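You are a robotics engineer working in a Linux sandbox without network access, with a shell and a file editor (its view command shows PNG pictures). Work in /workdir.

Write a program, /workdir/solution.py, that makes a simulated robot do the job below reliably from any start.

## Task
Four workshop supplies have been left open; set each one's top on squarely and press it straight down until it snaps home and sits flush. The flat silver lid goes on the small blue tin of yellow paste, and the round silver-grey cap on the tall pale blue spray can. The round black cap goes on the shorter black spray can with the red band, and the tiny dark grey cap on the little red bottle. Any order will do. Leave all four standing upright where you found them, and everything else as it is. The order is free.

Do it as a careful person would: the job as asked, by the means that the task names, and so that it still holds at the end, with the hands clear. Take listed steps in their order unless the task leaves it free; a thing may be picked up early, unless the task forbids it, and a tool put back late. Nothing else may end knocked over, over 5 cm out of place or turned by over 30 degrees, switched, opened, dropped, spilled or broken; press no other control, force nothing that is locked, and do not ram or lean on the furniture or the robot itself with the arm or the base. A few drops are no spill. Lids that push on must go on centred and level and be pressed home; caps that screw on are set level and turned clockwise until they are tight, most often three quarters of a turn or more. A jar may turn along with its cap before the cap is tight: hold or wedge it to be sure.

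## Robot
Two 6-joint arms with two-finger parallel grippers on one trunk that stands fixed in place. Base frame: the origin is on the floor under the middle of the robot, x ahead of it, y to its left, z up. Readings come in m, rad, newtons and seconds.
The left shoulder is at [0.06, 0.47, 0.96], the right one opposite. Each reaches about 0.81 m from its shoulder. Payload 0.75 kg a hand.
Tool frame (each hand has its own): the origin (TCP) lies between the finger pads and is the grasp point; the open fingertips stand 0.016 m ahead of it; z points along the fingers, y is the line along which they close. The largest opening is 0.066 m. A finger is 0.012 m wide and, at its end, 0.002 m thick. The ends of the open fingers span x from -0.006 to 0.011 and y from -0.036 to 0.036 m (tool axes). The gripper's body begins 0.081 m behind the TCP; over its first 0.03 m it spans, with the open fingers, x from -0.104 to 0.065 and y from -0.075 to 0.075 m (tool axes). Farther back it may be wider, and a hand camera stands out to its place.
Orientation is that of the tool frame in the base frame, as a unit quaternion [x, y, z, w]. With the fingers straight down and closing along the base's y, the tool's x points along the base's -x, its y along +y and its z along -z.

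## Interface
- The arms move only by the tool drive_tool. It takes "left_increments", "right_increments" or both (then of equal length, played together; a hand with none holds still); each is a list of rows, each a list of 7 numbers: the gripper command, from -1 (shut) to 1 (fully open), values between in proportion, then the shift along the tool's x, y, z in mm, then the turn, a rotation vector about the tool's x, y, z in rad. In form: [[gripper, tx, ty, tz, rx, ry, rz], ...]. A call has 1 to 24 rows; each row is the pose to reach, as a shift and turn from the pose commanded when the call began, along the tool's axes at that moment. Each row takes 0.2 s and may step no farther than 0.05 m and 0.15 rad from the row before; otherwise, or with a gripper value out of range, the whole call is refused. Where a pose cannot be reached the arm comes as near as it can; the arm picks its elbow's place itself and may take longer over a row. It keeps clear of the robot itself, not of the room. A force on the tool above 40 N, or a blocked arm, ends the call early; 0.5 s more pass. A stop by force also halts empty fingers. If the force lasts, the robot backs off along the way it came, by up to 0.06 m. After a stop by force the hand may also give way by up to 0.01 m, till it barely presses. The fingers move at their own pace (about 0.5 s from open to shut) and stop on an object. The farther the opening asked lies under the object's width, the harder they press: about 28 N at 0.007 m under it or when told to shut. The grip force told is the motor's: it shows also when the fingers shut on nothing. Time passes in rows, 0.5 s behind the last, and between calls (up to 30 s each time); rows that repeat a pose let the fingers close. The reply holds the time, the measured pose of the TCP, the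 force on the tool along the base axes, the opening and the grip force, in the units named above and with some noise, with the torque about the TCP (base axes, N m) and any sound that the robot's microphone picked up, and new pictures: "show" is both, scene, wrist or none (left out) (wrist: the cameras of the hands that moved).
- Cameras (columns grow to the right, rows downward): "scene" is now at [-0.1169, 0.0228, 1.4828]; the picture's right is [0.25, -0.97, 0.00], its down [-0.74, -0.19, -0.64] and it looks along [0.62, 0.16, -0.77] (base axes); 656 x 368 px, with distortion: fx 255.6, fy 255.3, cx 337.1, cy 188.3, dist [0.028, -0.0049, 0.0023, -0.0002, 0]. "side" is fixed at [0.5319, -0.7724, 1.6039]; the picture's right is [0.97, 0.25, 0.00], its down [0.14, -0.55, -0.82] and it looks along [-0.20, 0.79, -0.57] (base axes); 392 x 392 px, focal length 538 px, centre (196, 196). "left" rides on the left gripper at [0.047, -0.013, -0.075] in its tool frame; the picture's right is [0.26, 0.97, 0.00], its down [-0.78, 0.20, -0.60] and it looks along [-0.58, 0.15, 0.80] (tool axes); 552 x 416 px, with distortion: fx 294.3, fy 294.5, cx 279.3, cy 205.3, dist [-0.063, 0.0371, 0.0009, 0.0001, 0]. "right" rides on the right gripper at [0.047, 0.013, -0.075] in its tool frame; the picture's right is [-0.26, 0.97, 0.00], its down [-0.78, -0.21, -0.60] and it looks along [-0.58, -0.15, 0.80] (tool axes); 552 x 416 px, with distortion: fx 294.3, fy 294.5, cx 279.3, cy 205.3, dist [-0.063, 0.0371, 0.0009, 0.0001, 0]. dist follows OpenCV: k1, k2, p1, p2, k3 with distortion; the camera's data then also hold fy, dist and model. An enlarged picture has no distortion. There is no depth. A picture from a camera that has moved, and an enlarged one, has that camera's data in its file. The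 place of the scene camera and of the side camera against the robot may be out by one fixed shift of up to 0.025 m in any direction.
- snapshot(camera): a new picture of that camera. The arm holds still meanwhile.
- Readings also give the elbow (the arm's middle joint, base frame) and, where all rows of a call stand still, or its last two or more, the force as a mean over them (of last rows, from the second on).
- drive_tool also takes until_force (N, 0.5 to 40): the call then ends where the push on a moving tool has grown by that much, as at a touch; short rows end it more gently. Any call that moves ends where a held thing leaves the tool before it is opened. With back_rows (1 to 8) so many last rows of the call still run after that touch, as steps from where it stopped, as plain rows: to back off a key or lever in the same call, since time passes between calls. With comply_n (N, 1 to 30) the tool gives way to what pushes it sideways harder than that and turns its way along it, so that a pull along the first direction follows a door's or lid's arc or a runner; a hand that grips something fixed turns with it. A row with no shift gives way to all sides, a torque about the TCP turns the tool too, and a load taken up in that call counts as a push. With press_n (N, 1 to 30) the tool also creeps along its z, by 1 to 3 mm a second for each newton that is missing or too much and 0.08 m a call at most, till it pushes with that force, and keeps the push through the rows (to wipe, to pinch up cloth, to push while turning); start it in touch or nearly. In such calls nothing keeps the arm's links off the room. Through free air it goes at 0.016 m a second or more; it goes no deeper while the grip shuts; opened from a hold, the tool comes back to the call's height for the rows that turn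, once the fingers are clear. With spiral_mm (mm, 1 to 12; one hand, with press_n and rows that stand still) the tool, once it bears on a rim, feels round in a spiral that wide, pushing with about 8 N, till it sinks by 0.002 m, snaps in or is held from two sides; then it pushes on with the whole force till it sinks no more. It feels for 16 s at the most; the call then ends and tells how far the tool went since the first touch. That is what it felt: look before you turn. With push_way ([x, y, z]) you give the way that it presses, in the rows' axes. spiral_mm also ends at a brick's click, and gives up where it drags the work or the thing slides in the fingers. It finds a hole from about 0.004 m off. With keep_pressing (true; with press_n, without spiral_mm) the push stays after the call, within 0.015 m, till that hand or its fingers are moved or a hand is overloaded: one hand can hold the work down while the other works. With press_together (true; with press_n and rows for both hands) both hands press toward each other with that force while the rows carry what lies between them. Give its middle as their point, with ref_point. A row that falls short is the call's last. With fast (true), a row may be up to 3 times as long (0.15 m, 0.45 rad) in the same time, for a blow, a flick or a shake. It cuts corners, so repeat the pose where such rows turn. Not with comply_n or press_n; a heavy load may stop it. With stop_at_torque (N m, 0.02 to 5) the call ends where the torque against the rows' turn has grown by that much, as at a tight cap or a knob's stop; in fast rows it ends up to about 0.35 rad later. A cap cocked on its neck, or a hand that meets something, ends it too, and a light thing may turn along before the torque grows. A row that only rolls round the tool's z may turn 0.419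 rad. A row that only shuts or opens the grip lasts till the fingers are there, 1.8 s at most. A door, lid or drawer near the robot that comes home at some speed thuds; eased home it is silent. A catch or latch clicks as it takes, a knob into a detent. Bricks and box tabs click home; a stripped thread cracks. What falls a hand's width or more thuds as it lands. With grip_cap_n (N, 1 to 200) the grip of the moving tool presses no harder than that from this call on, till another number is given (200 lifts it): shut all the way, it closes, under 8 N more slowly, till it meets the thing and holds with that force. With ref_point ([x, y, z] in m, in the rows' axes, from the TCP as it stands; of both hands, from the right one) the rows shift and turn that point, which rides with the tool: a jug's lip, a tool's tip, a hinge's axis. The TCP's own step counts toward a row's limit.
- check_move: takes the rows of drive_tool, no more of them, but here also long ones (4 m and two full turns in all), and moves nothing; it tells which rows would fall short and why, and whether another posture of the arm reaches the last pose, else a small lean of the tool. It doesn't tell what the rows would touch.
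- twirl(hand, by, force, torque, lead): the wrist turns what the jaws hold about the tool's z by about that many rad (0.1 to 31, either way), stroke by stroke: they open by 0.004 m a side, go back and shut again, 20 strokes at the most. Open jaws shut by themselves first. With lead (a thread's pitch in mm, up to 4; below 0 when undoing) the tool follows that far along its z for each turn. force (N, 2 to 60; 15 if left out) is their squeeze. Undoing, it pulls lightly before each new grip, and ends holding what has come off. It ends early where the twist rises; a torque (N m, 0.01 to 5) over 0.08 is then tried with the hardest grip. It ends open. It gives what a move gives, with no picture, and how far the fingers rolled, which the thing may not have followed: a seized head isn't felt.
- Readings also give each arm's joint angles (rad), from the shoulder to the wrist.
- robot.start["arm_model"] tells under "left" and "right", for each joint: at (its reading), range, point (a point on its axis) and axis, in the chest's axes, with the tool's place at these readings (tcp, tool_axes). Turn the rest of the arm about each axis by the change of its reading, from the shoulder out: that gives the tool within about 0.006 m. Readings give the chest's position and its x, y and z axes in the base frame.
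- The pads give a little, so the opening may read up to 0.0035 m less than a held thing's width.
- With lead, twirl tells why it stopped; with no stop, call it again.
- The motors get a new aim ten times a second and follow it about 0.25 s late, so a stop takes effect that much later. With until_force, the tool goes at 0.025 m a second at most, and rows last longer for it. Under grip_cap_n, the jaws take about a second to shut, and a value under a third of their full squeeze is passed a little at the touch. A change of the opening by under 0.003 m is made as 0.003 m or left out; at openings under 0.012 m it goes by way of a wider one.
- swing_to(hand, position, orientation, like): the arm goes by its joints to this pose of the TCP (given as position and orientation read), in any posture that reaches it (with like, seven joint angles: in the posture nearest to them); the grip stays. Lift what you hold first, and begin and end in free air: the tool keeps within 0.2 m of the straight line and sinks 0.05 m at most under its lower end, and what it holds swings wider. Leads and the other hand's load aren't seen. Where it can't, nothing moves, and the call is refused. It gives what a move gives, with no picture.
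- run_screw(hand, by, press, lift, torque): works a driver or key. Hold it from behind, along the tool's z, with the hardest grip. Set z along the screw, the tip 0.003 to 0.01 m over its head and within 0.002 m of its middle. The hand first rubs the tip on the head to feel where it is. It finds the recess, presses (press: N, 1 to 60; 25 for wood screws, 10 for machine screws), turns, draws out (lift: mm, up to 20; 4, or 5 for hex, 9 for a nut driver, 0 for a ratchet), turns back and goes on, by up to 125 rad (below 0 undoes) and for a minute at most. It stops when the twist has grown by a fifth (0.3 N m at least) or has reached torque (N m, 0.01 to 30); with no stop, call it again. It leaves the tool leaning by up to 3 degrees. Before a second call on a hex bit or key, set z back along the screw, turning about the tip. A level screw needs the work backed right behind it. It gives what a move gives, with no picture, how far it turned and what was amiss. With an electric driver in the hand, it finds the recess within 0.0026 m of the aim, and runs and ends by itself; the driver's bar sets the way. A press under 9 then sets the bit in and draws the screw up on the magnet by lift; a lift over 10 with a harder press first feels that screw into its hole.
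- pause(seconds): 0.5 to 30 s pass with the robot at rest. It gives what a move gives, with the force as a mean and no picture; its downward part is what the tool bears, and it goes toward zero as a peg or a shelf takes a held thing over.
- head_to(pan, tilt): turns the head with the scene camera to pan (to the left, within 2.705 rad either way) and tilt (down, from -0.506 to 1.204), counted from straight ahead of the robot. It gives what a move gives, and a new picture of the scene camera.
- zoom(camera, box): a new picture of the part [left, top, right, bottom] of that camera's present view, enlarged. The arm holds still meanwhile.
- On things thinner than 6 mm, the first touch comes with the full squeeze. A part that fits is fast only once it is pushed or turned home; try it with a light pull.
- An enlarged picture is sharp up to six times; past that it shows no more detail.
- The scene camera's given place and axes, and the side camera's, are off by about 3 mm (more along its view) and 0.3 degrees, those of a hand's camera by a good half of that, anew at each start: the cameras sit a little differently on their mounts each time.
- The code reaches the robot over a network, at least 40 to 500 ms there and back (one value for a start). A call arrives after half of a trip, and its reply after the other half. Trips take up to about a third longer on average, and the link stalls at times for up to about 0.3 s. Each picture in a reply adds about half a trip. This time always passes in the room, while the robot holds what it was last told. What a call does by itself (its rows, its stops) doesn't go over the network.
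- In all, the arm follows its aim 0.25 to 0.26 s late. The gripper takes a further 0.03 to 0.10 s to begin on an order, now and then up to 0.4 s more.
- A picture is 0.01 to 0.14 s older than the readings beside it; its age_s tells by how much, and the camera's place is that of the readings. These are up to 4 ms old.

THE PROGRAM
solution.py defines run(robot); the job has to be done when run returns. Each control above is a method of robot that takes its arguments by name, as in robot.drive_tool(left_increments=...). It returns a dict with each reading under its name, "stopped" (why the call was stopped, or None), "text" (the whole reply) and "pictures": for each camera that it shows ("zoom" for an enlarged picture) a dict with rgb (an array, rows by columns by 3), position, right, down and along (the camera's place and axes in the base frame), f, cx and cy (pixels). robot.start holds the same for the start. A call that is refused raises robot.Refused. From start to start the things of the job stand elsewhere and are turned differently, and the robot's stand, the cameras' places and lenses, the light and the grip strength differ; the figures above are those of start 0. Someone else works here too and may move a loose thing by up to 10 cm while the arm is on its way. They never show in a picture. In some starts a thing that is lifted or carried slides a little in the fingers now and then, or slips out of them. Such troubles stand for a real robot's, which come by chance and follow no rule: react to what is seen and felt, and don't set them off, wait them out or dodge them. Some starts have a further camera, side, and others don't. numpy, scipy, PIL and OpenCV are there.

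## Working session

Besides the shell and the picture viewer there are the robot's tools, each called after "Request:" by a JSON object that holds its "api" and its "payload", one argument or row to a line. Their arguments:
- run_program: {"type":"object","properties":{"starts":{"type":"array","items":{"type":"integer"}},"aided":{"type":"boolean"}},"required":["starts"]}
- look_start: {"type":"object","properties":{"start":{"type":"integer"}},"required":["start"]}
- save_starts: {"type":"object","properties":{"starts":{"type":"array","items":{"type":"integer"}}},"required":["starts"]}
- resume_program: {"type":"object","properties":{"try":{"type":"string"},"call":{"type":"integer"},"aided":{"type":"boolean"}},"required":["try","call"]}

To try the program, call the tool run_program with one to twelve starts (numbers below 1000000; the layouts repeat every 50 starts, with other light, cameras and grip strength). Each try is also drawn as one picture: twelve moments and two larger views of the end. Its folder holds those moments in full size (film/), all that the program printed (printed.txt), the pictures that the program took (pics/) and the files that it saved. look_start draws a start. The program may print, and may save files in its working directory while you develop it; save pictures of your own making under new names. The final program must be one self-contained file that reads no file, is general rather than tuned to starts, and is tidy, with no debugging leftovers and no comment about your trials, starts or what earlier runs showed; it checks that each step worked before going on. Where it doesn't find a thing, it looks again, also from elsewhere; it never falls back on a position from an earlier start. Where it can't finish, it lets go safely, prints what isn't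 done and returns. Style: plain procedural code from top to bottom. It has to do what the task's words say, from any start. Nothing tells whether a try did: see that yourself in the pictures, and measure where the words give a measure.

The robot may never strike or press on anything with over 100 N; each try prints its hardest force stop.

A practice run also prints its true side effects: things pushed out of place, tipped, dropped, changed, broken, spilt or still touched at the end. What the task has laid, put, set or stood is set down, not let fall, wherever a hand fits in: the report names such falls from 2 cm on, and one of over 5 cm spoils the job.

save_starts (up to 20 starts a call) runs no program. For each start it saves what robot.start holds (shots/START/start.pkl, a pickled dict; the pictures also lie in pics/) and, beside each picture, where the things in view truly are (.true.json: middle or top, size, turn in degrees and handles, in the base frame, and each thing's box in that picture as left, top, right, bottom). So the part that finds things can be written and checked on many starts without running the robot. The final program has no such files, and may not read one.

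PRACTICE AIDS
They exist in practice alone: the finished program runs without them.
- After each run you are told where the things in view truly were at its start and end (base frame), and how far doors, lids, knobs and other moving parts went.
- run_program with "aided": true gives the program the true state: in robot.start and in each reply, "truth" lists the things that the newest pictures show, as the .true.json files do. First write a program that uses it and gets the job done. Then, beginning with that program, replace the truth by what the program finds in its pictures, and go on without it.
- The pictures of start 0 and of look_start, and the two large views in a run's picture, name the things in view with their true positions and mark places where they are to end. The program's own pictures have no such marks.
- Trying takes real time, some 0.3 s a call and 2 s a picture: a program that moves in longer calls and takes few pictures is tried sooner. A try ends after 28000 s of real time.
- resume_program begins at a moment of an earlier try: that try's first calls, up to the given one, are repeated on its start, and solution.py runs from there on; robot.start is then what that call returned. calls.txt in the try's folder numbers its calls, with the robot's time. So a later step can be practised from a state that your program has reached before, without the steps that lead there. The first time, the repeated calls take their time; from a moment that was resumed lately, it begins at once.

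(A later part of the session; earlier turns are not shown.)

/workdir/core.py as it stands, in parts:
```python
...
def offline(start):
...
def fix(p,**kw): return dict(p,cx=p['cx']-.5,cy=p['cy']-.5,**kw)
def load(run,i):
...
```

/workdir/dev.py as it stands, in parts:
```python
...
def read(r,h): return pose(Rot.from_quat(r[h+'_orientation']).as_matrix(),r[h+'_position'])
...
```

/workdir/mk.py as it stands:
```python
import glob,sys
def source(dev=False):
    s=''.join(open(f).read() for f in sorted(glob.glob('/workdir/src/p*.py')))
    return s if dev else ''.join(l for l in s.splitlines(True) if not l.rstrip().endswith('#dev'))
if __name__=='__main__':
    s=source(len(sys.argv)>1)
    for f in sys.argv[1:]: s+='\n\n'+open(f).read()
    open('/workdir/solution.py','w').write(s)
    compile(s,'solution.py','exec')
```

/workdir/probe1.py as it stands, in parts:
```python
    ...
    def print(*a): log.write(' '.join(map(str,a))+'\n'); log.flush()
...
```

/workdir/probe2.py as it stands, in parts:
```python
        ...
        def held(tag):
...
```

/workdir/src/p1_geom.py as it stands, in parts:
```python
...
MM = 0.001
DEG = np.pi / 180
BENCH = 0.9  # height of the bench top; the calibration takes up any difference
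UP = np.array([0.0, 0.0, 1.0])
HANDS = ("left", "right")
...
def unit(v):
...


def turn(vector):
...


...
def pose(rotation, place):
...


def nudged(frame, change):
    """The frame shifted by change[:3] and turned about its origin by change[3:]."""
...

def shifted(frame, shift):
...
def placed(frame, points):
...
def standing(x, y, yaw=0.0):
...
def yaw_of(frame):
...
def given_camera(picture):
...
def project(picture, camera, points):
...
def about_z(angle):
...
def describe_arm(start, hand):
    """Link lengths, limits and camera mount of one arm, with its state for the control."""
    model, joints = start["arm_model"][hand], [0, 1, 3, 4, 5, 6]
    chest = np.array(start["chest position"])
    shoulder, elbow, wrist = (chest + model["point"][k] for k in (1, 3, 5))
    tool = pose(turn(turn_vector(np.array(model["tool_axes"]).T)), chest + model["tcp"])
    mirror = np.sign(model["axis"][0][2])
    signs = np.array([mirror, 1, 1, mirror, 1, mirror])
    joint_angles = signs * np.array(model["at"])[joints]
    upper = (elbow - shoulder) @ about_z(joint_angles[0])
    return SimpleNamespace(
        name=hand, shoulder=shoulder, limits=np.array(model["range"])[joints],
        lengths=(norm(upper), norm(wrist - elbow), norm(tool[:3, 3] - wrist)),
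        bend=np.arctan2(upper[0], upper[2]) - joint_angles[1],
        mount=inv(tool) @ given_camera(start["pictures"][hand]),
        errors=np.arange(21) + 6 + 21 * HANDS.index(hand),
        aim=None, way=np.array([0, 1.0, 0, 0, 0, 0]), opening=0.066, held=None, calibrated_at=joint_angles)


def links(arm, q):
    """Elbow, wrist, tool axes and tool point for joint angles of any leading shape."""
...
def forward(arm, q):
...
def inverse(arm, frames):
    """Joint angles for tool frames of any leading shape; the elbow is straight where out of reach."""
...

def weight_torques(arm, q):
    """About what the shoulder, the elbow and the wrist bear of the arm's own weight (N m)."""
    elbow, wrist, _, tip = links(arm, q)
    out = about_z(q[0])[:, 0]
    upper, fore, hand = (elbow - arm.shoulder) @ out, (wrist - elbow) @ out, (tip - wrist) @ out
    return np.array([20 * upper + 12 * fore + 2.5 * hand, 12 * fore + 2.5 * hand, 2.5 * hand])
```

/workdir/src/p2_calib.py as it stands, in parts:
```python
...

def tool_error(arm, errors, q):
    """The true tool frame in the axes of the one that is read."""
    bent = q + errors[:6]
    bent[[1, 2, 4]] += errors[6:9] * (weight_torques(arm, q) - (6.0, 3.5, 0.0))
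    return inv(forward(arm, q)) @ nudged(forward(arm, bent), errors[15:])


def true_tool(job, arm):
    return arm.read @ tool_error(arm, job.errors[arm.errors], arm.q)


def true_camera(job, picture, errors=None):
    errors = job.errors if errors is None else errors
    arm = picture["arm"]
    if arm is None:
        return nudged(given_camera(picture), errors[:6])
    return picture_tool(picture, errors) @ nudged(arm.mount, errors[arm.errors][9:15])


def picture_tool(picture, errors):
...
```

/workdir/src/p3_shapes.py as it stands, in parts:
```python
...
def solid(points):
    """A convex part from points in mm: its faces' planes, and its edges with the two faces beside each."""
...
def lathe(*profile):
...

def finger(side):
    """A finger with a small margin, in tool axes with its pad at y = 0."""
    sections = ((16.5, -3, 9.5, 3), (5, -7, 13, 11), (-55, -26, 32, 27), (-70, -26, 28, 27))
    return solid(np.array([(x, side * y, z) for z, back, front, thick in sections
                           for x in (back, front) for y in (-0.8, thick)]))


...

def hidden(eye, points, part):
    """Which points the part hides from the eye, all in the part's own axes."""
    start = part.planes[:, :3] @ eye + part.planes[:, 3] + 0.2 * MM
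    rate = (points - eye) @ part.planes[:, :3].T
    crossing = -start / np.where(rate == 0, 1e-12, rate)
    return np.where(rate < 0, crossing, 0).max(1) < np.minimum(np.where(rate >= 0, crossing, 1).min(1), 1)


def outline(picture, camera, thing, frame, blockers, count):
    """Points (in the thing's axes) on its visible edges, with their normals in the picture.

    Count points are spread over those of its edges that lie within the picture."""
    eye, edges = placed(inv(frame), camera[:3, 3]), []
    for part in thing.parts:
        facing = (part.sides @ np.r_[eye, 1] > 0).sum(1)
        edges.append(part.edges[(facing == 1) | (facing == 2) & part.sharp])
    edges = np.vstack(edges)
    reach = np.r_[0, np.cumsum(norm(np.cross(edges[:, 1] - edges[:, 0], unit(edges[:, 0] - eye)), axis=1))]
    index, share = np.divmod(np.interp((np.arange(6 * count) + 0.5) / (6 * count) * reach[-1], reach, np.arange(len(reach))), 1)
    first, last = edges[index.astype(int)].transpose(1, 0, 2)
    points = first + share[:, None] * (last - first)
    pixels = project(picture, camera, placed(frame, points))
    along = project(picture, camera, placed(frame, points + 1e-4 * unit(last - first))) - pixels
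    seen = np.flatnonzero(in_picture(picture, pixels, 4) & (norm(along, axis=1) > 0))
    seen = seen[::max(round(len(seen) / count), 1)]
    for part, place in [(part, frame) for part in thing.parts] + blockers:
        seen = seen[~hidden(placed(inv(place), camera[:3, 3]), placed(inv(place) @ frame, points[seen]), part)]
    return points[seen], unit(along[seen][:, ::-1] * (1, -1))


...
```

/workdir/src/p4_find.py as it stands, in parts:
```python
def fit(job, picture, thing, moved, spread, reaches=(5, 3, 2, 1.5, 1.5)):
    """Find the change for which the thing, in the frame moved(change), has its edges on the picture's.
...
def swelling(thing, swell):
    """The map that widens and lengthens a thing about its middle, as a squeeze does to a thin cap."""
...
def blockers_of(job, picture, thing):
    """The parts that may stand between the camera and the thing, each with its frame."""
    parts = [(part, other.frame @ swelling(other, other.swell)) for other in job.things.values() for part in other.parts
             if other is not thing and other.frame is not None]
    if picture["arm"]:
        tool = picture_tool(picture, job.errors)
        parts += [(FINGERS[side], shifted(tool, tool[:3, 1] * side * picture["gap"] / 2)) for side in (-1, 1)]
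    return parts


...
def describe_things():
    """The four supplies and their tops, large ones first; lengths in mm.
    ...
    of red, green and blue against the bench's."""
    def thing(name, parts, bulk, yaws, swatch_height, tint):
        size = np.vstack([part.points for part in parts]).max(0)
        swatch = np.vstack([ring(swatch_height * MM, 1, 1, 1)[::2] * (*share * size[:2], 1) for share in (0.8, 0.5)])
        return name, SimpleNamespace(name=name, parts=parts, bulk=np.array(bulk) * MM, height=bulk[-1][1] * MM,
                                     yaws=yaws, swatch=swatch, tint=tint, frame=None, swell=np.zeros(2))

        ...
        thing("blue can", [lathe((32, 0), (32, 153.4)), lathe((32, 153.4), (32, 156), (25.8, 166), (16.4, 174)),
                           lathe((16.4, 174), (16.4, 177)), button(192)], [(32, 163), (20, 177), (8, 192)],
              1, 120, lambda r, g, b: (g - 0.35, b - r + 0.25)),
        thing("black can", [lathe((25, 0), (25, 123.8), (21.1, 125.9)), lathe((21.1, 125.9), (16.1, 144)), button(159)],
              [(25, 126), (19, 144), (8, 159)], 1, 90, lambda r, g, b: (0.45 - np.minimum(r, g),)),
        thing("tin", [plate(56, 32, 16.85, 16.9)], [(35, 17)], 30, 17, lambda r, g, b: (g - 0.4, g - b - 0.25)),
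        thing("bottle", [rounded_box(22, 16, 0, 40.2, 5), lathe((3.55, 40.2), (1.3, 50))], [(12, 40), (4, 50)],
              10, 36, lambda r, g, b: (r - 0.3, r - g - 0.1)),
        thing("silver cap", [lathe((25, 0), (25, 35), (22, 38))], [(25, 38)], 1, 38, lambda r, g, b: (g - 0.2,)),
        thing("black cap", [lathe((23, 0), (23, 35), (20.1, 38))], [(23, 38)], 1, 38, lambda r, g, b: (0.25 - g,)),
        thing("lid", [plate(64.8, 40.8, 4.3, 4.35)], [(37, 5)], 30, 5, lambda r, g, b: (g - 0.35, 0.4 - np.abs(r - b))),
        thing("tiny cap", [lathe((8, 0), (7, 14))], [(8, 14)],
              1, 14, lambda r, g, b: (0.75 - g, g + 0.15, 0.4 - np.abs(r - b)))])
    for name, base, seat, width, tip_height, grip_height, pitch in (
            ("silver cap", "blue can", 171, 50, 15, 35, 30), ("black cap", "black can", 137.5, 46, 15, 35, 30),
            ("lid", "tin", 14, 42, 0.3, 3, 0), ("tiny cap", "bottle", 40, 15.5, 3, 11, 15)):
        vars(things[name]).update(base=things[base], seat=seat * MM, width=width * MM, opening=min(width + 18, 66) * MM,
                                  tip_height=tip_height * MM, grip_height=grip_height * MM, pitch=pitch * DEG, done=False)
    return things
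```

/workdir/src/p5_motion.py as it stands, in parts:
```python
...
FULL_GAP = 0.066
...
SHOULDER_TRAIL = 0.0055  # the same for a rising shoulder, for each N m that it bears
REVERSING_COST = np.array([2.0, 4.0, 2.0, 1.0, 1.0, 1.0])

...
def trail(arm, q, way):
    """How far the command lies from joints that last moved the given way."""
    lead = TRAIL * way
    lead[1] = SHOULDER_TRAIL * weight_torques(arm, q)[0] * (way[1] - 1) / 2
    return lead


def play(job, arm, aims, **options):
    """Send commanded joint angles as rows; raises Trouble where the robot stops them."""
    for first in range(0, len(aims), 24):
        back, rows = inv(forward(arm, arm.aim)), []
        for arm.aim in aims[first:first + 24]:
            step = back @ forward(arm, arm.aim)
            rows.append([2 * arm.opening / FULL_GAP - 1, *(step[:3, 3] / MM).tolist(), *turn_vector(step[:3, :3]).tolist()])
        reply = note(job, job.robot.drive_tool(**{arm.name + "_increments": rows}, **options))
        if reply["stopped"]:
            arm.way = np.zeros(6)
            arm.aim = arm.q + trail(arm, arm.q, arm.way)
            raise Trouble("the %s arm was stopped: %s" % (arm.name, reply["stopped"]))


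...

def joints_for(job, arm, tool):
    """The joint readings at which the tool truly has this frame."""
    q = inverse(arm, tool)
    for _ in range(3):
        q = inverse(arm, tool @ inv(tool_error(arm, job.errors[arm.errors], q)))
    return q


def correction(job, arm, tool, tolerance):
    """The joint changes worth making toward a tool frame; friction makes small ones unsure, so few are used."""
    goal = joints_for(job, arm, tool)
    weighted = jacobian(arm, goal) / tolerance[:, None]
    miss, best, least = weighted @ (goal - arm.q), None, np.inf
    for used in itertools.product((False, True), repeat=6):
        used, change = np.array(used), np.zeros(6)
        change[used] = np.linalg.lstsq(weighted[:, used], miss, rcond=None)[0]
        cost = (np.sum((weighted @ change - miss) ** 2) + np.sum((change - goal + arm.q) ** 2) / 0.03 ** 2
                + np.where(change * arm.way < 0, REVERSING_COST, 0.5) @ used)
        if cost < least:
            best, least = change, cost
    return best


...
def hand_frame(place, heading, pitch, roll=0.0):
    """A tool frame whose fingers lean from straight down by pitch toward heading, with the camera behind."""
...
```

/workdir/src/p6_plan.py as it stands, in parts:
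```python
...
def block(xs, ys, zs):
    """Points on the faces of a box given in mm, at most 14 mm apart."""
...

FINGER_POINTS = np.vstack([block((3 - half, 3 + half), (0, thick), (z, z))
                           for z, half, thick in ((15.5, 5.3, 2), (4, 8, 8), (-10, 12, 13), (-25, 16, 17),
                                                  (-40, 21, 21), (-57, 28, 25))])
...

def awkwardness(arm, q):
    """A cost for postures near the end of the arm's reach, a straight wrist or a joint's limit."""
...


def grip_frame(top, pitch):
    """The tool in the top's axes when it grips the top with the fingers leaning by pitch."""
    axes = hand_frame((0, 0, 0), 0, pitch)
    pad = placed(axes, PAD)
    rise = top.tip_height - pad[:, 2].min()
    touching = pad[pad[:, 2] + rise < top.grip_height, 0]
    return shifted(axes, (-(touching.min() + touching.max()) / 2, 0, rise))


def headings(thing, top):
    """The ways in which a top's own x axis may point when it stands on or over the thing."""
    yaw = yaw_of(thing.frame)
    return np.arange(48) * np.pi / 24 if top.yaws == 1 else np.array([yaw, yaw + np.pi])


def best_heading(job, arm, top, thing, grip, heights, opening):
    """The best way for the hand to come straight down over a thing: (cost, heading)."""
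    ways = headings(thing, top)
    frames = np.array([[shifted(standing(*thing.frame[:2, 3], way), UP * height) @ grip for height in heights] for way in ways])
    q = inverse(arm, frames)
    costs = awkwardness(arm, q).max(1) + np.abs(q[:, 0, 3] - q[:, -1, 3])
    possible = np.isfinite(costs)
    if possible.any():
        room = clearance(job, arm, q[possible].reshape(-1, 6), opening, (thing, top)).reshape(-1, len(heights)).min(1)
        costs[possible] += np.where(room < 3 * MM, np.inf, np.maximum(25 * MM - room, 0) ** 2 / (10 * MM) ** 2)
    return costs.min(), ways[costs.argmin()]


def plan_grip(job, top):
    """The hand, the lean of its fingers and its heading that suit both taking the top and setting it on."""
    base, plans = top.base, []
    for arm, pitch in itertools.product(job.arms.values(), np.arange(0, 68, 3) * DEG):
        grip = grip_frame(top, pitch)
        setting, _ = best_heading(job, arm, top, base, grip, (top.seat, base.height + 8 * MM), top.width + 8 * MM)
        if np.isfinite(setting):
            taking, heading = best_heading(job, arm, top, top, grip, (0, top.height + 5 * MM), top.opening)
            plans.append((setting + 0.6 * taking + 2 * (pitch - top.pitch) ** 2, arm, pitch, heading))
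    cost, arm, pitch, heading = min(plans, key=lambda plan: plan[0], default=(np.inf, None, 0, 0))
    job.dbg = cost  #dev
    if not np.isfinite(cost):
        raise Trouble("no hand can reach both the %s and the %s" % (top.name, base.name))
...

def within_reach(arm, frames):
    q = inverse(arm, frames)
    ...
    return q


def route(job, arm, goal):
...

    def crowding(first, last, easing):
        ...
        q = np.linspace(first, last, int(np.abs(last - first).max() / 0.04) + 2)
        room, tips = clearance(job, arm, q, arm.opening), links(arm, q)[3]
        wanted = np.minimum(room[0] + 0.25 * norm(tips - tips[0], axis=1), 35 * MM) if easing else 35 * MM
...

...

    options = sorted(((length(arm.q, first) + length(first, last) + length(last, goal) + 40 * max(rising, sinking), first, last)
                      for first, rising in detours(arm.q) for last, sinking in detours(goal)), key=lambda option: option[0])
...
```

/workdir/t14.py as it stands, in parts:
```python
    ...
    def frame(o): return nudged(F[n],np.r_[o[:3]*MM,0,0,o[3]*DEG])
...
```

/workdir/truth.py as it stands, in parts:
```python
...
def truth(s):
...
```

View /workdir/v/a.png

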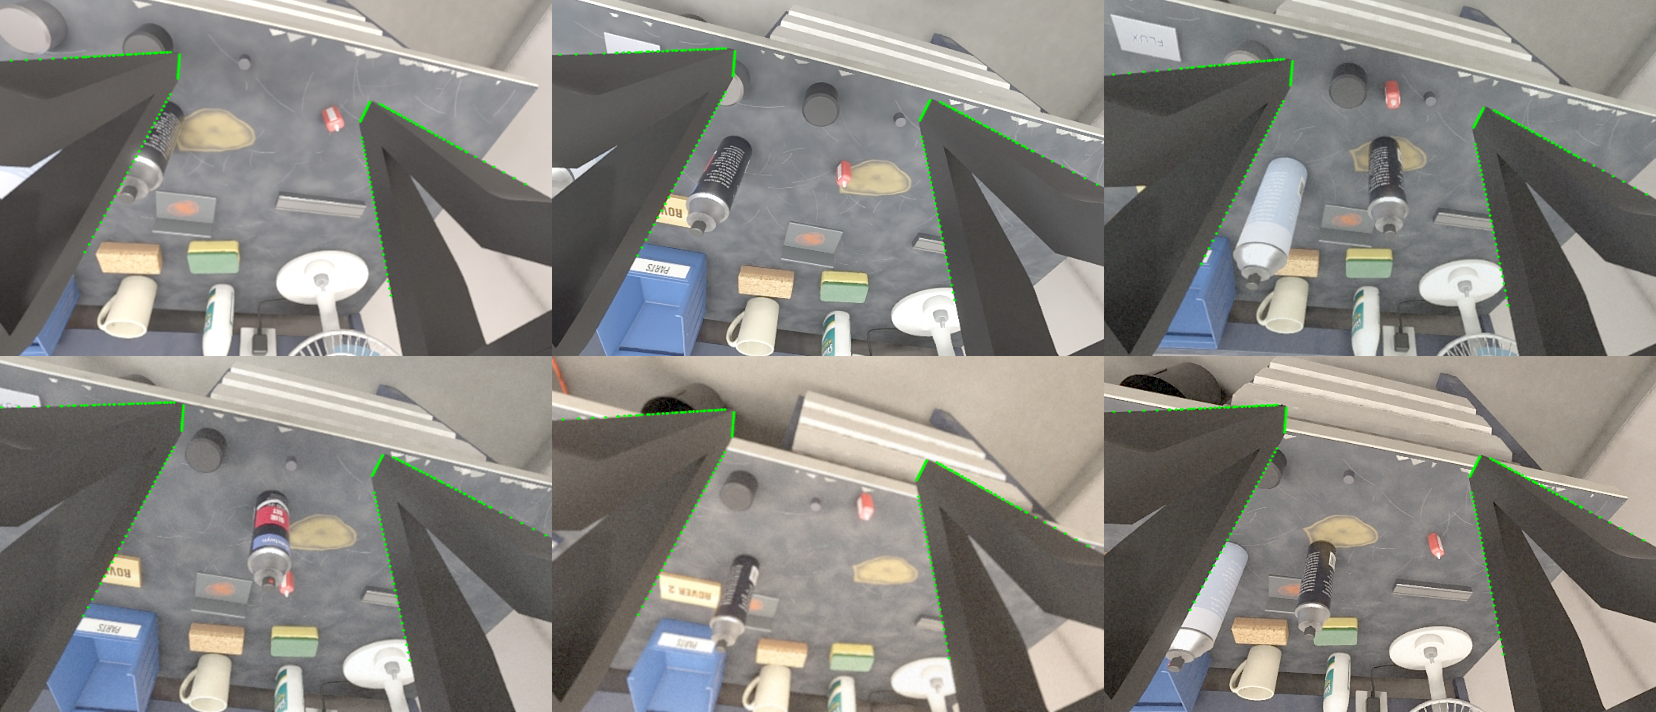

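```bash
cd /workdir && cat > t23.py <<'EOF'
from core import *
# shape of held caps: fit radius scale / bottom z with pose free
for run,name,ids in (('014_start0','black cap',(6,7,8,9,12)),('015_start0','silver cap',(7,8,9)),('015_start6','silver cap',(7,8,9)),('015_start0','lid',(27,28,29)),('015_start0','tiny cap',(16,17,18,19))):
  for i in ids:
    job,p,r=load(run,i); top=job.things[name]; tool=picture_tool(p,job.errors); ih=top.in_hand
    def moved(c): return tool@nudged(np.eye(4),c[:6])@ih@swelling(top,np.array([0,top.swell[1]])+c[6:])
    c,s=fit(job,p,top,moved,np.array([5*MM,2*MM,5*MM,.03,.07,.03,1e-4,.1]),(12,8,5,3,2,1.5,1.5,1.5))
    f=moved(c); print(name,i,'%.2f'%s,'length %.2f'%((1+top.swell[1]+c[7])*top.height/MM),c[:3]/MM,(f[:3,3]/MM),'top',placed(f,UP*top.height)/MM,r['truth'].get(name,{}).get('centre'))
EOF
python t23.py
```

```text
black cap 6 0.78 length 42.50 [ 0.03 -0.   -0.09] [ 490.87  186.8  1069.4 ] top [ 491.    187.24 1111.9 ] [0.498, 0.186, 1.092]
black cap 7 0.75 length 42.53 [-0.   -0.   -0.01] [ 491.34  186.61 1054.96] top [ 491.12  186.38 1097.49] [0.498, 0.185, 1.078]
black cap 8 0.80 length 42.59 [-0.   -0.01  0.  ] [ 490.56  185.06 1045.11] top [ 490.73  185.81 1087.69] [0.497, 0.184, 1.068]
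black cap 9 0.78 length 42.60 [-0.    0.   -0.01] [ 490.86  186.38 1036.47] top [ 491.24  185.87 1079.07] [0.498, 0.185, 1.06]
black cap 12 0.76 length 42.61 [ 0.01 -0.01 -0.  ] [ 490.28  186.34 1036.48] top [ 490.33  186.12 1079.09] [0.497, 0.185, 1.06]
silver cap 7 0.69 length 43.20 [-1.04  0.31  2.49] [ 543.72   47.23 1096.12] top [ 543.48   47.63 1139.31] [0.55, 0.047, 1.12]
silver cap 8 0.73 length 43.22 [-1.03  0.3   2.45] [ 542.52   49.67 1084.58] top [ 542.3    49.81 1127.8 ] [0.548, 0.049, 1.108]
silver cap 9 0.72 length 43.43 [-1.04  0.3   2.46] [ 541.61   49.39 1080.47] top [ 541.23   49.27 1123.9 ] [0.547, 0.049, 1.104]
silver cap 7 0.73 length 43.19 [-1.12  0.4   2.63] [ 523.98   44.57 1096.67] top [ 523.77   44.4  1139.86] [0.526, 0.045, 1.121]
silver cap 8 0.73 length 43.21 [-1.14  0.42  2.68] [ 524.64   44.59 1084.73] top [ 524.91   44.86 1127.93] [0.527, 0.045, 1.109]
silver cap 9 0.73 length 43.38 [-1.18  0.44  2.77] [ 525.33   43.81 1074.51] top [ 524.89   44.04 1117.9 ] [0.527, 0.044, 1.098]
lid 27 0.79 length 5.00 [-0.  0. -0.] [395.12 -74.6  920.31] top [395.12 -74.57 925.31] [0.401, -0.074, 0.922]
lid 28 0.90 length 5.00 [ 0.01  0.01 -0.03] [ 562.26 -144.9   935.23] top [ 562.28 -144.92  940.23] [0.569, -0.147, 0.937]
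lid 29 0.86 length 4.99 [-0.  0.  0.] [ 564.6  -149.44  924.84] top [ 564.6  -149.42  929.83] [0.571, -0.151, 0.927]
tiny cap 16 0.83 length 13.89 [0. 0. 0.] [391.31 280.54 917.52] top [391.53 280.47 931.41] [0.398, 0.28, 0.924]
tiny cap 17 0.69 length 13.71 [-0.01 -0.02 -0.04] [442.72 409.18 971.68] top [442.66 409.15 985.39] [0.449, 0.408, 0.978]
tiny cap 18 0.81 length 13.57 [ 0.09 -0.04 -0.28] [443.42 409.06 959.04] top [443.64 408.96 972.6 ] [0.451, 0.408, 0.965]
tiny cap 19 0.86 length 13.66 [ 0.   -0.01 -0.02] [441.71 408.89 952.24] top [441.68 408.78 965.9 ] [0.448, 0.408, 0.958]
```

```bash
cd /workdir && python - <<'EOF'
def edit(f,*pairs):
    s=open(f).read()
    for a,b in pairs:
        if isinstance(a,tuple):
            i=s.index(a[0]); j=s.index(a[1],i) if a[1] else len(s); s=s[:i]+b+s[j:]
        else:
            assert a in s,(f,a); s=s.replace(a,b)
    open(f,'w').write(s)
open('ed.py','w').write('''def edit(f,*pairs):
    f='/workdir/src/'+f if '/' not in f and f[0]=='p' and f[1].isdigit() else f
    s=open(f).read()
    for a,b in pairs:
        if isinstance(a,tuple):
            i=s.index(a[0]); j=s.index(a[1],i) if a[1] else len(s); s=s[:i]+b+s[j:]
        else:
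            assert a in s,(f,a); s=s.replace(a,b)
    open(f,'w').write(s)
''')
edit('src/p1_geom.py',(('def weight_torques',None),'''def weight_torques(arm, q):
    """About what each joint bears of the arm's own weight (N m)."""
    elbow, wrist, _, tip = links(arm, q)
    out = about_z(q[..., 0])[..., 0]
    upper, fore, hand = (np.sum(link * out, -1) for link in (elbow - arm.shoulder, wrist - elbow, tip - wrist))
    return np.stack([0 * hand, 20 * upper + 12 * fore + 2.5 * hand, 12 * fore + 2.5 * hand, 0 * hand, 2.5 * hand, 0 * hand], -1)
'''))
edit('src/p2_calib.py',(('def tool_error','def true_tool'),'''def bent(arm, errors, q):
    """The angles that the links truly have at these readings."""
    sag = np.zeros(6)
    sag[[1, 2, 4]] = errors[6:9]
    return q + errors[:6] + sag * (weight_torques(arm, q) - (0, 6.0, 3.5, 0, 0, 0))


def tool_error(arm, errors, q):
    """The true tool frame in the axes of the one that is read."""
    return inv(forward(arm, q)) @ nudged(forward(arm, bent(arm, errors, q)), errors[15:])


def joints_for(job, arm, tools):
    """The joint readings at which the tool truly has these frames, of any leading shape."""
    errors, tools = job.errors[arm.errors], np.array(tools)
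    tools[..., :3, 3] -= errors[15:18]
    tools[..., :3, :3] = turn(-errors[18:]) @ tools[..., :3, :3]
    q = inverse(arm, tools)
    return 2 * q - bent(arm, errors, q)


'''),("picture_tool(picture, errors) @ nudged(arm.mount, errors[arm.errors][9:15])","picture_tool(picture, errors) @ nudged(np.eye(4), errors[arm.errors][9:15]) @ arm.mount"))
edit('src/p3_shapes.py',(('def finger(side)','def hidden'),'''# A finger's sections along the tool's z: z, back and front x, inner and outer y from its pad.
FINGER = np.array([(15.06, -1.19, 9.26, 0.0, 0.2), (-35.0, -18.4, 18.73, 4.6, 24.1), (-70.0, -26.0, 28.0, 7.8, 30.0)])


def finger(side, sections, gap=0.0):
    return solid(np.array([(x, side * (y + gap / 2), z) for z, back, front, inner, outer in sections
                           for x in (back, front) for y in (inner, outer)]))


FINGERS = {side: finger(side, FINGER + (0.6, -0.6, 0.6, -0.5, 1.0)) for side in (-1, 1)}


def parts_at(thing, frame):
    """A cap's skirt shows only once it is off the bench."""
    return thing.lifted if frame[2, 3] > BENCH + 4 * MM else thing.parts


'''),("""    eye, edges = placed(inv(frame), camera[:3, 3]), []
    for part in thing.parts:""","""    eye, parts, edges = placed(inv(frame), camera[:3, 3]), parts_at(thing, frame), []
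    for part in parts:"""),("[(part, frame) for part in thing.parts] + blockers","[(part, frame) for part in parts] + blockers"))
edit('src/p4_find.py',
("""    parts = [(part, other.frame @ swelling(other, other.swell)) for other in job.things.values() for part in other.parts
             if other is not thing and other.frame is not None]
    if picture["arm"]:""","""    parts = [(part, other.frame @ swelling(other, other.swell)) for other in job.things.values()
             if other is not thing and other.frame is not None for part in parts_at(other, other.frame)]
    if picture["arm"] and thing.name != "fingers":"""),
("def thing(name, parts, bulk, yaws, swatch_height, tint):","def thing(name, parts, bulk, yaws, swatch_height, tint, lifted=None):"),
("name=name, parts=parts, bulk","name=name, parts=parts, lifted=lifted or parts, bulk"),
("1, 38, lambda r, g, b: (g - 0.2,)),","1, 38, lambda r, g, b: (g - 0.2,),\n              [lathe((25, -5.25), (25, 35), (22, 38))]),"),
("1, 38, lambda r, g, b: (0.25 - g,)),","1, 38, lambda r, g, b: (0.25 - g,),\n              [lathe((23, -4.55), (23, 35), (20.1, 38))]),"),
(("    for name, base, seat, width","    return things"),'''    for name, base, seat, width, hover, tip_height, pitch, soft in (
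            ("lid", "tin", 17.5, 42, 25, 0.8, 10, False), ("tiny cap", "bottle", 40, 15.6, 15, 5.5, 15, False),
            ("black cap", "black can", 139, 46, 10, 18, 30, True), ("silver cap", "blue can", 172, 50, 10, 18, 30, True)):
        vars(things[name]).update(base=things[base], seat=seat * MM, width=width * MM, hover=hover * MM,
                                  tip_height=tip_height * MM, pitch=pitch * DEG, soft=soft, done=False)
'''))
edit('src/p5_motion.py',(('def joints_for','def correction'),''),("SHOULDER_TRAIL * weight_torques(arm, q)[0]","SHOULDER_TRAIL * weight_torques(arm, q)[1]"),
("""            arm.way = np.zeros(6)
            arm.aim = arm.q + trail(arm, arm.q, arm.way)
""","""            arm.aim, arm.way = arm.q, SLACK
"""),("aim=None","aim=None") if 0 else ("REVERSING_COST =","SLACK = np.array([0, 1.0, 0, 0, 0, 0])  # the ways at which the command lies on the joints\nREVERSING_COST ="))
edit('src/p6_plan.py',(('FINGER_POINTS =','def awkwardness'),'''FINGER_POINTS = np.vstack([block((back, front), (0, thick), (z, z)) for z, back, front, thick in (
    (15.8, -2, 10, 2), (4, -6, 12, 7), (-10, -11, 15, 13), (-25, -16, 18, 20), (-40, -21, 21, 25), (-57, -26, 28, 27))])
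PALM_POINTS = np.vstack([block((-30, 25), (-75, 75), (-100, -78)), block((40, 65), (-25, 25), (-100, -80)),
                         block((-40, 20), (-30, 30), (-145, -100)), block((-115, -60), (-22, 22), (-140, -95))])
TIP = np.array([(-1.2, 0, 15.8), (9.3, 0, 15.8)]) * MM
CAMERA_CORNER = np.array([65, 0, -80]) * MM


def clearance(job, arm, q, opening, beside=(), load=None):
    """How far the arm stays from the bench and the things, for each row of joint readings.

    The load is a top with its frame in the hand. It and the fingers may touch the things beside them, and the bench."""
    errors = job.errors[arm.errors]
    elbow, wrist, axes, tip = links(arm, bent(arm, errors, q))
    fingers = np.vstack([(FINGER_POINTS + (0, opening / 2, 0)) * (1, side, 1) for side in (-1, 1)])
    if load:
        fingers = np.vstack([fingers, placed(load[1], load[0].parts[0].points[::3])])
    points = np.vstack([fingers, PALM_POINTS]) @ np.swapaxes(axes, 1, 2) + tip[:, None]
    limbs = [wrist + share * (elbow - wrist) for share in np.linspace(0, 1, 12)] + [wrist + 0.04 * axes[..., 2]]
    points = np.concatenate([points, np.stack(limbs, 1)], 1) + errors[15:18]
    thickness = np.r_[np.zeros(points.shape[1] - len(limbs)), np.full(len(limbs), 0.04)]
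    least = points[..., 2] - BENCH - thickness
    if beside:
        least[:, :len(fingers)] = 1
    for thing in job.things.values():
        if thing.frame is not None and not (load and thing is load[0]):
            away = norm(points[..., :2] - thing.frame[:2, 3], axis=-1)
            for radius, height in thing.bulk:
                gap = np.hypot(np.maximum(away - radius, 0), np.maximum(points[..., 2] - thing.frame[2, 3] - height, 0)) - thickness
                first = len(fingers) if any(thing is other for other in beside) else 0
                least[:, first:] = np.minimum(least[:, first:], gap[:, first:])
    return least.min(1)


'''),(('def grip_frame','def within_reach'),'''def grip_frame(top, pitch):
    """The tool in the top's axes when its fingertips grip the top, leaning by pitch."""
    axes = hand_frame((0, 0, 0), 0, pitch)
    tips = placed(axes, TIP)
    contact = tips[tips[:, 2].argmin()] + (tips.mean(0) - tips[tips[:, 2].argmin()]) * np.cos(pitch) ** 2
    rise = max(top.tip_height - tips[:, 2].min(), top.soft * (9 * MM - placed(axes, CAMERA_CORNER)[2]))
    return shifted(axes, (2 * MM * np.sin(pitch) - contact[0], 0, min(rise, top.height - 8 * MM * top.soft - tips[:, 2].min())))


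def headings(thing, top):
    """The ways in which a top's own x axis may point when it stands on or over the thing."""
    return np.arange(72) * np.pi / 36 if top.yaws == 1 else yaw_of(thing.frame) + np.array([0, np.pi])


def best_heading(job, arm, top, thing, grip, heights, opening):
    """The best way for the hand to come straight down over a thing: (cost, heading)."""
    ways = headings(thing, top)
    q = joints_for(job, arm, [[shifted(standing(*thing.frame[:2, 3], way), UP * height) @ grip for height in heights] for way in ways])
    costs = awkwardness(arm, q).max(1) + np.abs(q[:, 0, 3] - q[:, -1, 3])
    possible = np.isfinite(costs)
    if possible.any():
        load = None if thing is top else (top, inv(grip))
        room = clearance(job, arm, q[possible].reshape(-1, 6), opening, (thing,), load).reshape(-1, len(heights)).min(1)
        costs[possible] += np.where(room < 3 * MM, np.inf, np.maximum(25 * MM - room, 0) ** 2 / (10 * MM) ** 2)
        job.room = dict(zip(ways[possible], room))  #dev
    return costs.min(), ways[costs.argmin()]


def opening_for(top):
    return min(top.width + 14 * MM, FULL_GAP)


def setting_heading(job, arm, top, grip):
    return best_heading(job, arm, top, top.base, grip, (top.seat, top.base.height + 8 * MM), top.width + 6 * MM)


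def plan_grip(job, top):
    """The hand, the lean of its fingers and its heading that suit both taking the top and setting it on."""
    best = SimpleNamespace(cost=np.inf)
    for arm, pitch in itertools.product(job.arms.values(), np.arange(-42, 73, 3) * DEG):
        grip, cost = grip_frame(top, pitch), 2 * (pitch - top.pitch) ** 2 + 4 * (pitch < 0)
        if cost < best.cost:
            cost += setting_heading(job, arm, top, grip)[0]
        if cost < best.cost:
            taking, heading = best_heading(job, arm, top, top, grip, (0, top.height + 5 * MM), opening_for(top))
            if cost + 0.6 * taking < best.cost:
                best = SimpleNamespace(cost=cost + 0.6 * taking, arm=arm, pitch=pitch, heading=heading)
    return best


'''),("room, tips = clearance(job, arm, q, arm.opening), links(arm, q)[3]","room, tips = clearance(job, arm, q, opening, load=load), links(arm, q)[3]"),
("    options = sorted(","    load = arm.held and (arm.held, arm.held.in_hand)\n    opening = arm.gap if load else arm.opening\n    options = sorted("))
EOF
cat > t18.py <<'EOF'
from core import *
from truth import truth
for s in ([int(a) for a in sys.argv[1:]] or range(30)):
    job=offline(s); job.things=describe_things(); tr=truth(s); o='%2d'%s; t=time.time()
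    for n,th in job.things.items(): th.frame=standing(*tr[n][:2],tr[n][2]*DEG)
    for n in ('lid','tiny cap','black cap','silver cap'):
        top=job.things[n]; p=plan_grip(job,top)
        o+=' | %s p%3.0f h%4.0f c%4.1f'%(p.arm.name[0],p.pitch/DEG,(p.heading/DEG+180)%360-180,p.cost) if np.isfinite(p.cost) else ' |         NONE      '
        top.frame=shifted(top.base.frame,UP*top.seat)
    print(o,'%.1f'%(time.time()-t))
EOF
python t18.py
```

```text
 0 | r p 30 h  90 c 0.4 | l p 15 h -30 c 0.0 | l p 30 h -40 c 0.0 | l p 51 h  30 c 0.3 2.3
 1 | r p 12 h  90 c 0.0 | l p 15 h -25 c 0.0 | l p 45 h  35 c 0.2 | l p 45 h  25 c 0.2 1.6
 2 | r p 30 h  90 c 0.4 | l p 51 h-125 c 2.3 | l p 30 h -25 c 0.0 | l p 36 h  55 c 0.1 2.1
 3 | r p 21 h -90 c 0.1 | l p 18 h  25 c 0.0 | l p 42 h -40 c 0.1 | r p 48 h -45 c 0.2 1.6
 4 | r p 12 h -90 c 0.0 | l p 15 h -35 c 0.0 | l p 48 h-125 c 0.3 | r p 57 h -25 c 0.5 1.6
 5 |         NONE       | l p 15 h -20 c 0.0 | l p 30 h -35 c 0.0 | r p 42 h  50 c 0.1 2.0
 6 | r p  9 h -90 c 0.0 | l p 18 h-110 c 0.1 | l p 30 h  60 c 0.0 | l p 48 h  30 c 0.2 2.6
 7 | r p 27 h  90 c 0.3 | l p 30 h -45 c 0.1 | r p 60 h -20 c 3.0 | r p 45 h -50 c 0.2 1.1
 8 | r p 15 h  90 c 0.0 | l p 15 h -20 c 0.0 | l p 36 h-165 c 0.0 | l p 54 h  40 c 0.4 1.9
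 9 |         NONE       | l p 18 h -40 c 0.0 | l p 33 h -45 c 0.0 | r p 30 h  50 c 0.0 2.2
10 | l p 18 h -90 c 0.1 | l p 15 h -60 c 0.0 | l p 30 h 100 c 0.0 | l p 42 h  15 c 0.2 3.0
11 | r p 45 h  90 c 1.6 | l p 15 h -40 c 0.0 | l p 39 h-135 c 0.1 | l p 57 h-115 c 1.0 1.8
12 | r p  9 h -90 c 0.0 | l p 15 h -45 c 0.0 | l p 39 h-130 c 0.1 | r p 42 h -40 c 0.1 1.8
13 | r p  9 h -90 c 0.0 | l p 15 h -35 c 0.0 | l p 45 h-125 c 0.2 | r p 57 h -25 c 0.6 1.7
14 | r p 21 h  90 c 0.1 | l p 15 h -35 c 0.0 | l p 51 h-125 c 0.3 | r p 57 h -20 c 0.5 1.7
15 | r p  9 h -90 c 0.0 | l p 30 h  50 c 0.2 | l p 30 h  60 c 0.0 | l p 57 h  30 c 0.8 2.8
16 | r p  9 h  90 c 0.0 | l p 15 h  15 c 0.0 | l p 30 h 100 c 0.0 | l p 51 h  40 c 0.3 2.8
17 | r p 48 h  90 c 1.4 | l p 15 h -35 c 0.0 | l p 42 h  30 c 0.2 | r p 60 h 115 c 1.4 1.4
18 | r p 21 h  90 c 0.6 | l p 33 h-170 c 0.2 | l p 39 h-130 c 0.1 | l p 57 h  35 c 0.7 1.1
19 | r p  9 h -90 c 0.0 | l p 18 h -40 c 0.0 | l p 42 h  35 c 0.2 | r p 54 h -30 c 0.4 1.4
20 | r p 48 h  90 c 1.5 | l p 15 h 120 c 0.0 | l p 54 h-115 c 0.5 | r p 69 h 100 c 2.9 1.6
21 | r p 21 h  90 c 0.1 | l p 15 h -25 c 0.0 | l p 30 h -40 c 0.0 | l p 33 h -50 c 0.0 2.3
22 | r p 48 h  90 c 4.3 | l p 15 h -35 c 0.0 | l p 39 h  40 c 0.1 | r p 60 h -20 c 1.5 1.7
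23 | r p  9 h -90 c 0.0 | l p 15 h -50 c 0.0 | r p 48 h -30 c 2.3 | r p 30 h  40 c 0.0 2.1
24 | r p 15 h  90 c 0.0 | l p 36 h-125 c 0.4 | l p 48 h  30 c 0.3 | r p 69 h  -5 c 2.8 0.9
25 | r p 15 h  90 c 0.0 | l p 15 h -30 c 0.0 | l p 36 h-130 c 0.0 | l p 63 h-115 c 2.5 1.8
26 | r p 18 h -90 c 0.0 | l p 15 h -40 c 0.0 | l p 30 h -50 c 0.0 | r p 48 h -25 c 0.2 1.8
27 | r p 15 h -90 c 0.0 | l p 15 h -35 c 0.0 | l p 36 h -45 c 0.0 | l p 57 h   0 c 0.6 1.5
28 | r p 33 h -90 c 1.8 | l p 27 h -90 c 0.3 | l p 36 h  10 c 0.1 | r p 57 h -40 c 0.6 2.0
29 | r p 18 h  90 c 0.1 | l p 24 h -80 c 0.1 | l p 36 h -35 c 0.1 | r p 42 h 135 c 0.1 1.9
```

```bash
cd /workdir && cat > t24.py <<'EOF'
from core import *
from truth import truth
for s in (5,9,22,28):
    job=offline(s); job.things=describe_things(); tr=truth(s); print(s,{k:v for k,v in tr.items()})
    for n,th in job.things.items(): th.frame=standing(*tr[n][:2],tr[n][2]*DEG)
    top=job.things['lid']
    for arm in job.arms.values():
      for what,th,hs,op in (('pick',top,(0,.01),.05),('set',top.base,(top.seat,.025),.046)):
        for way in headings(th,top):
          o=''
          for pitch in range(-50,61,10):
            grip=grip_frame(top,pitch*DEG); q=joints_for(job,arm,[shifted(standing(*th.frame[:2,3],way),UP*h)@grip for h in hs])
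            a=awkwardness(arm,q).max(); room=clearance(job,arm,q,op,(th,),None if th is top else (top,inv(grip))).min()
            o+='%5s'%('%.0f'%(room/MM) if np.isfinite(a) else '-' if (q[:,2]-arm.bend).min()<.15 else 'w' if q[:,4].min()<.2 else 'L')
          print(arm.name[0],what.ljust(4),'%4.0f'%(way/DEG),o)
EOF
python t24.py
```

```text
5 {'tin': array([  0.48,  -0.12, -48.  ]), 'blue can': array([   0.47,   -0.01, -107.  ]), 'black can': array([ 0.51,  0.13, 31.  ]), 'bottle': array([  0.5 ,   0.29, -15.  ]), 'black cap': array([  0.4 ,   0.23, -90.  ]), 'silver cap': array([  0.4 ,   0.12, -90.  ]), 'tiny cap': array([  0.4 ,   0.34, -90.  ]), 'lid': array([  0.4 ,  -0.01, -90.  ])}
l pick  -90     -    -    -    -    -    -    0    0    0    0    0    0
l pick   90   -15    0    0    0    0    -    -    -    -    -    -    -
l set   -48     -    -    -    -    -    -    -    -    -    -    0    0
l set   132     0   -7    -    -    -    -    -    -    -    -    -    -
r pick  -90   -15    0    0    0    0   -1    -    -    -    -    -    -
r pick   90     -    -    -    -    -   -0   -0    0    0    0    0    0
r set   -48     2   30   34   34   22   10    3    0  -10   -9    0    0
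r set   132     0   -7  -11   -2    0    6    5    7   24   45   37   18
9 {'tin': array([ 0.58, -0.1 , 58.  ]), 'blue can': array([   0.51,   -0.22, -132.  ]), 'black can': array([ 0.48,  0.06, -5.  ]), 'bottle': array([  0.44,   0.13, -66.  ]), 'silver cap': array([  0.4 ,  -0.07, -90.  ]), 'lid': array([  0.4 ,  -0.19, -90.  ]), 'black cap': array([  0.4 ,   0.05, -90.  ]), 'tiny cap': array([  0.4 ,   0.16, -90.  ])}
l pick  -90     -    -    -    -    -    -    -    -    -    -    -    0
l pick   90     -    -    -    -    -    -    -    -    -    -    -    -
l set    58     -    -    -    -    -    -    -    -    -    -    -    -
l set   238     -    -    -    -    -    -    -    -    -    -    -    -
r pick  -90   -15    4    1    1    1    2    2   10   18    0    0    L
r pick   90   -15    0    9   18    8    2    1    1    1    1    6    0
r set    58     -    -    -    -    -    -    -   -3  -16  -40  -40  -40
r set   238   -40  -40  -20   -5    -    -    -    -    -    -    -    -
22 {'tin': array([  0.59,  -0.21, -72.  ]), 'blue can': array([   0.6 ,   -0.03, -174.  ]), 'black can': array([ 0.58,  0.13, 46.  ]), 'bottle': array([   0.5 ,    0.35, -173.  ]), 'black cap': array([  0.45,   0.1 , -90.  ]), 'tiny cap': array([  0.45,   0.21, -90.  ]), 'silver cap': array([  0.45,  -0.02, -90.  ]), 'lid': array([  0.45,  -0.14, -90.  ])}
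l pick  -90     -    -    -    -    -    -    -    -    -    -    -    0
l pick   90   -15    -    -    -    -    -    -    -    -    -    -    -
l set   -72     -    -    -    -    -    -    -    -    -    -    -    -
l set   108     -    -    -    -    -    -    -    -    -    -    -    -
r pick  -90   -15   13   40   66   73   68   51   34   18    -    -    -
r pick   90     -    -    9   28   52   74   76   71   56   38   20    0
r set   -72     2    -    -    -    -    -    -    -    -    -    -    -
r set   108     -    -    -    -    -    -    -    -    -    -   37   18
28 {'tin': array([  0.51,  -0.26, 132.  ]), 'blue can': array([  0.67,  -0.17, -30.  ]), 'black can': array([   0.53,    0.1 , -167.  ]), 'bottle': array([  0.45,   0.09, 173.  ]), 'silver cap': array([  0.45,  -0.1 , -90.  ]), 'lid': array([  0.45,  -0.22, -90.  ]), 'black cap': array([  0.45,   0.02, -90.  ]), 'tiny cap': array([  0.45,   0.13, -90.  ])}
l pick  -90     -    -    -    -    -    -    -    -    -    -    -    -
l pick   90     -    -    -    -    -    -    -    -    -    -    -    -
l set   132     -    -    -    -    -    -    -    -    -    -    -    -
l set   312     -    -    -    -    -    -    -    -    -    -    -    -
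r pick  -90   -15    0    1    5    6    7    9   10   11    0    0    L
r pick   90   -15    0    9   11   10    9    8    6    3    0    0    0
r set   132     2   13   23   48   72   71   70   70   70   56   37   18
r set   312     2   30   57   70   70   70   72   75   58   43   28   18
```

```bash
cd /workdir && cat > t25.py <<'EOF'
from core import *
ims=[]
for s in (0,3,9,12):
  st=pickle.load(open(f'shots/{s}/start.pkl','rb'))
  for cam in ('scene',):
    p=fix(st['pictures'][cam]); C=given_camera(p); k=2.4
    im=cv2.resize((255*(p['rgb'][:,:,::-1]/255.)**.5).astype(np.uint8),None,fx=k,fy=k,interpolation=cv2.INTER_CUBIC)
    for h in HANDS:
        arm=describe_arm(st,h); q=inverse(arm,pose(Rotation.from_quat(st[h+'_orientation']).as_matrix(),st[h+'_position'])); e,w,ax,tip=links(arm,q)
        for u in np.linspace(0,1,7):
            c=w+u*(e-w); d=unit(e-w); n=unit(np.cross(d,c-C[:3,3]))
            for r,col in ((.02,(0,255,0)),(.04,(0,0,255))):
                for sg in (-1,1):
                    x,y=(project(p,C,c+sg*r*n)+.5)*k; cv2.circle(im,(int(x),int(y)),2,col,-1)
    ims.append(im[:442])
cv2.imwrite('v/a.png',np.vstack(ims[:3]))
print([ (s,'side' in pickle.load(open(f'shots/{s}/start.pkl','rb'))['pictures']) for s in range(10)])
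EOF
python t25.py
```

```text
[(0, True), (1, True), (2, True), (3, True), (4, True), (5, True), (6, True), (7, True), (8, True), (9, True)]
```

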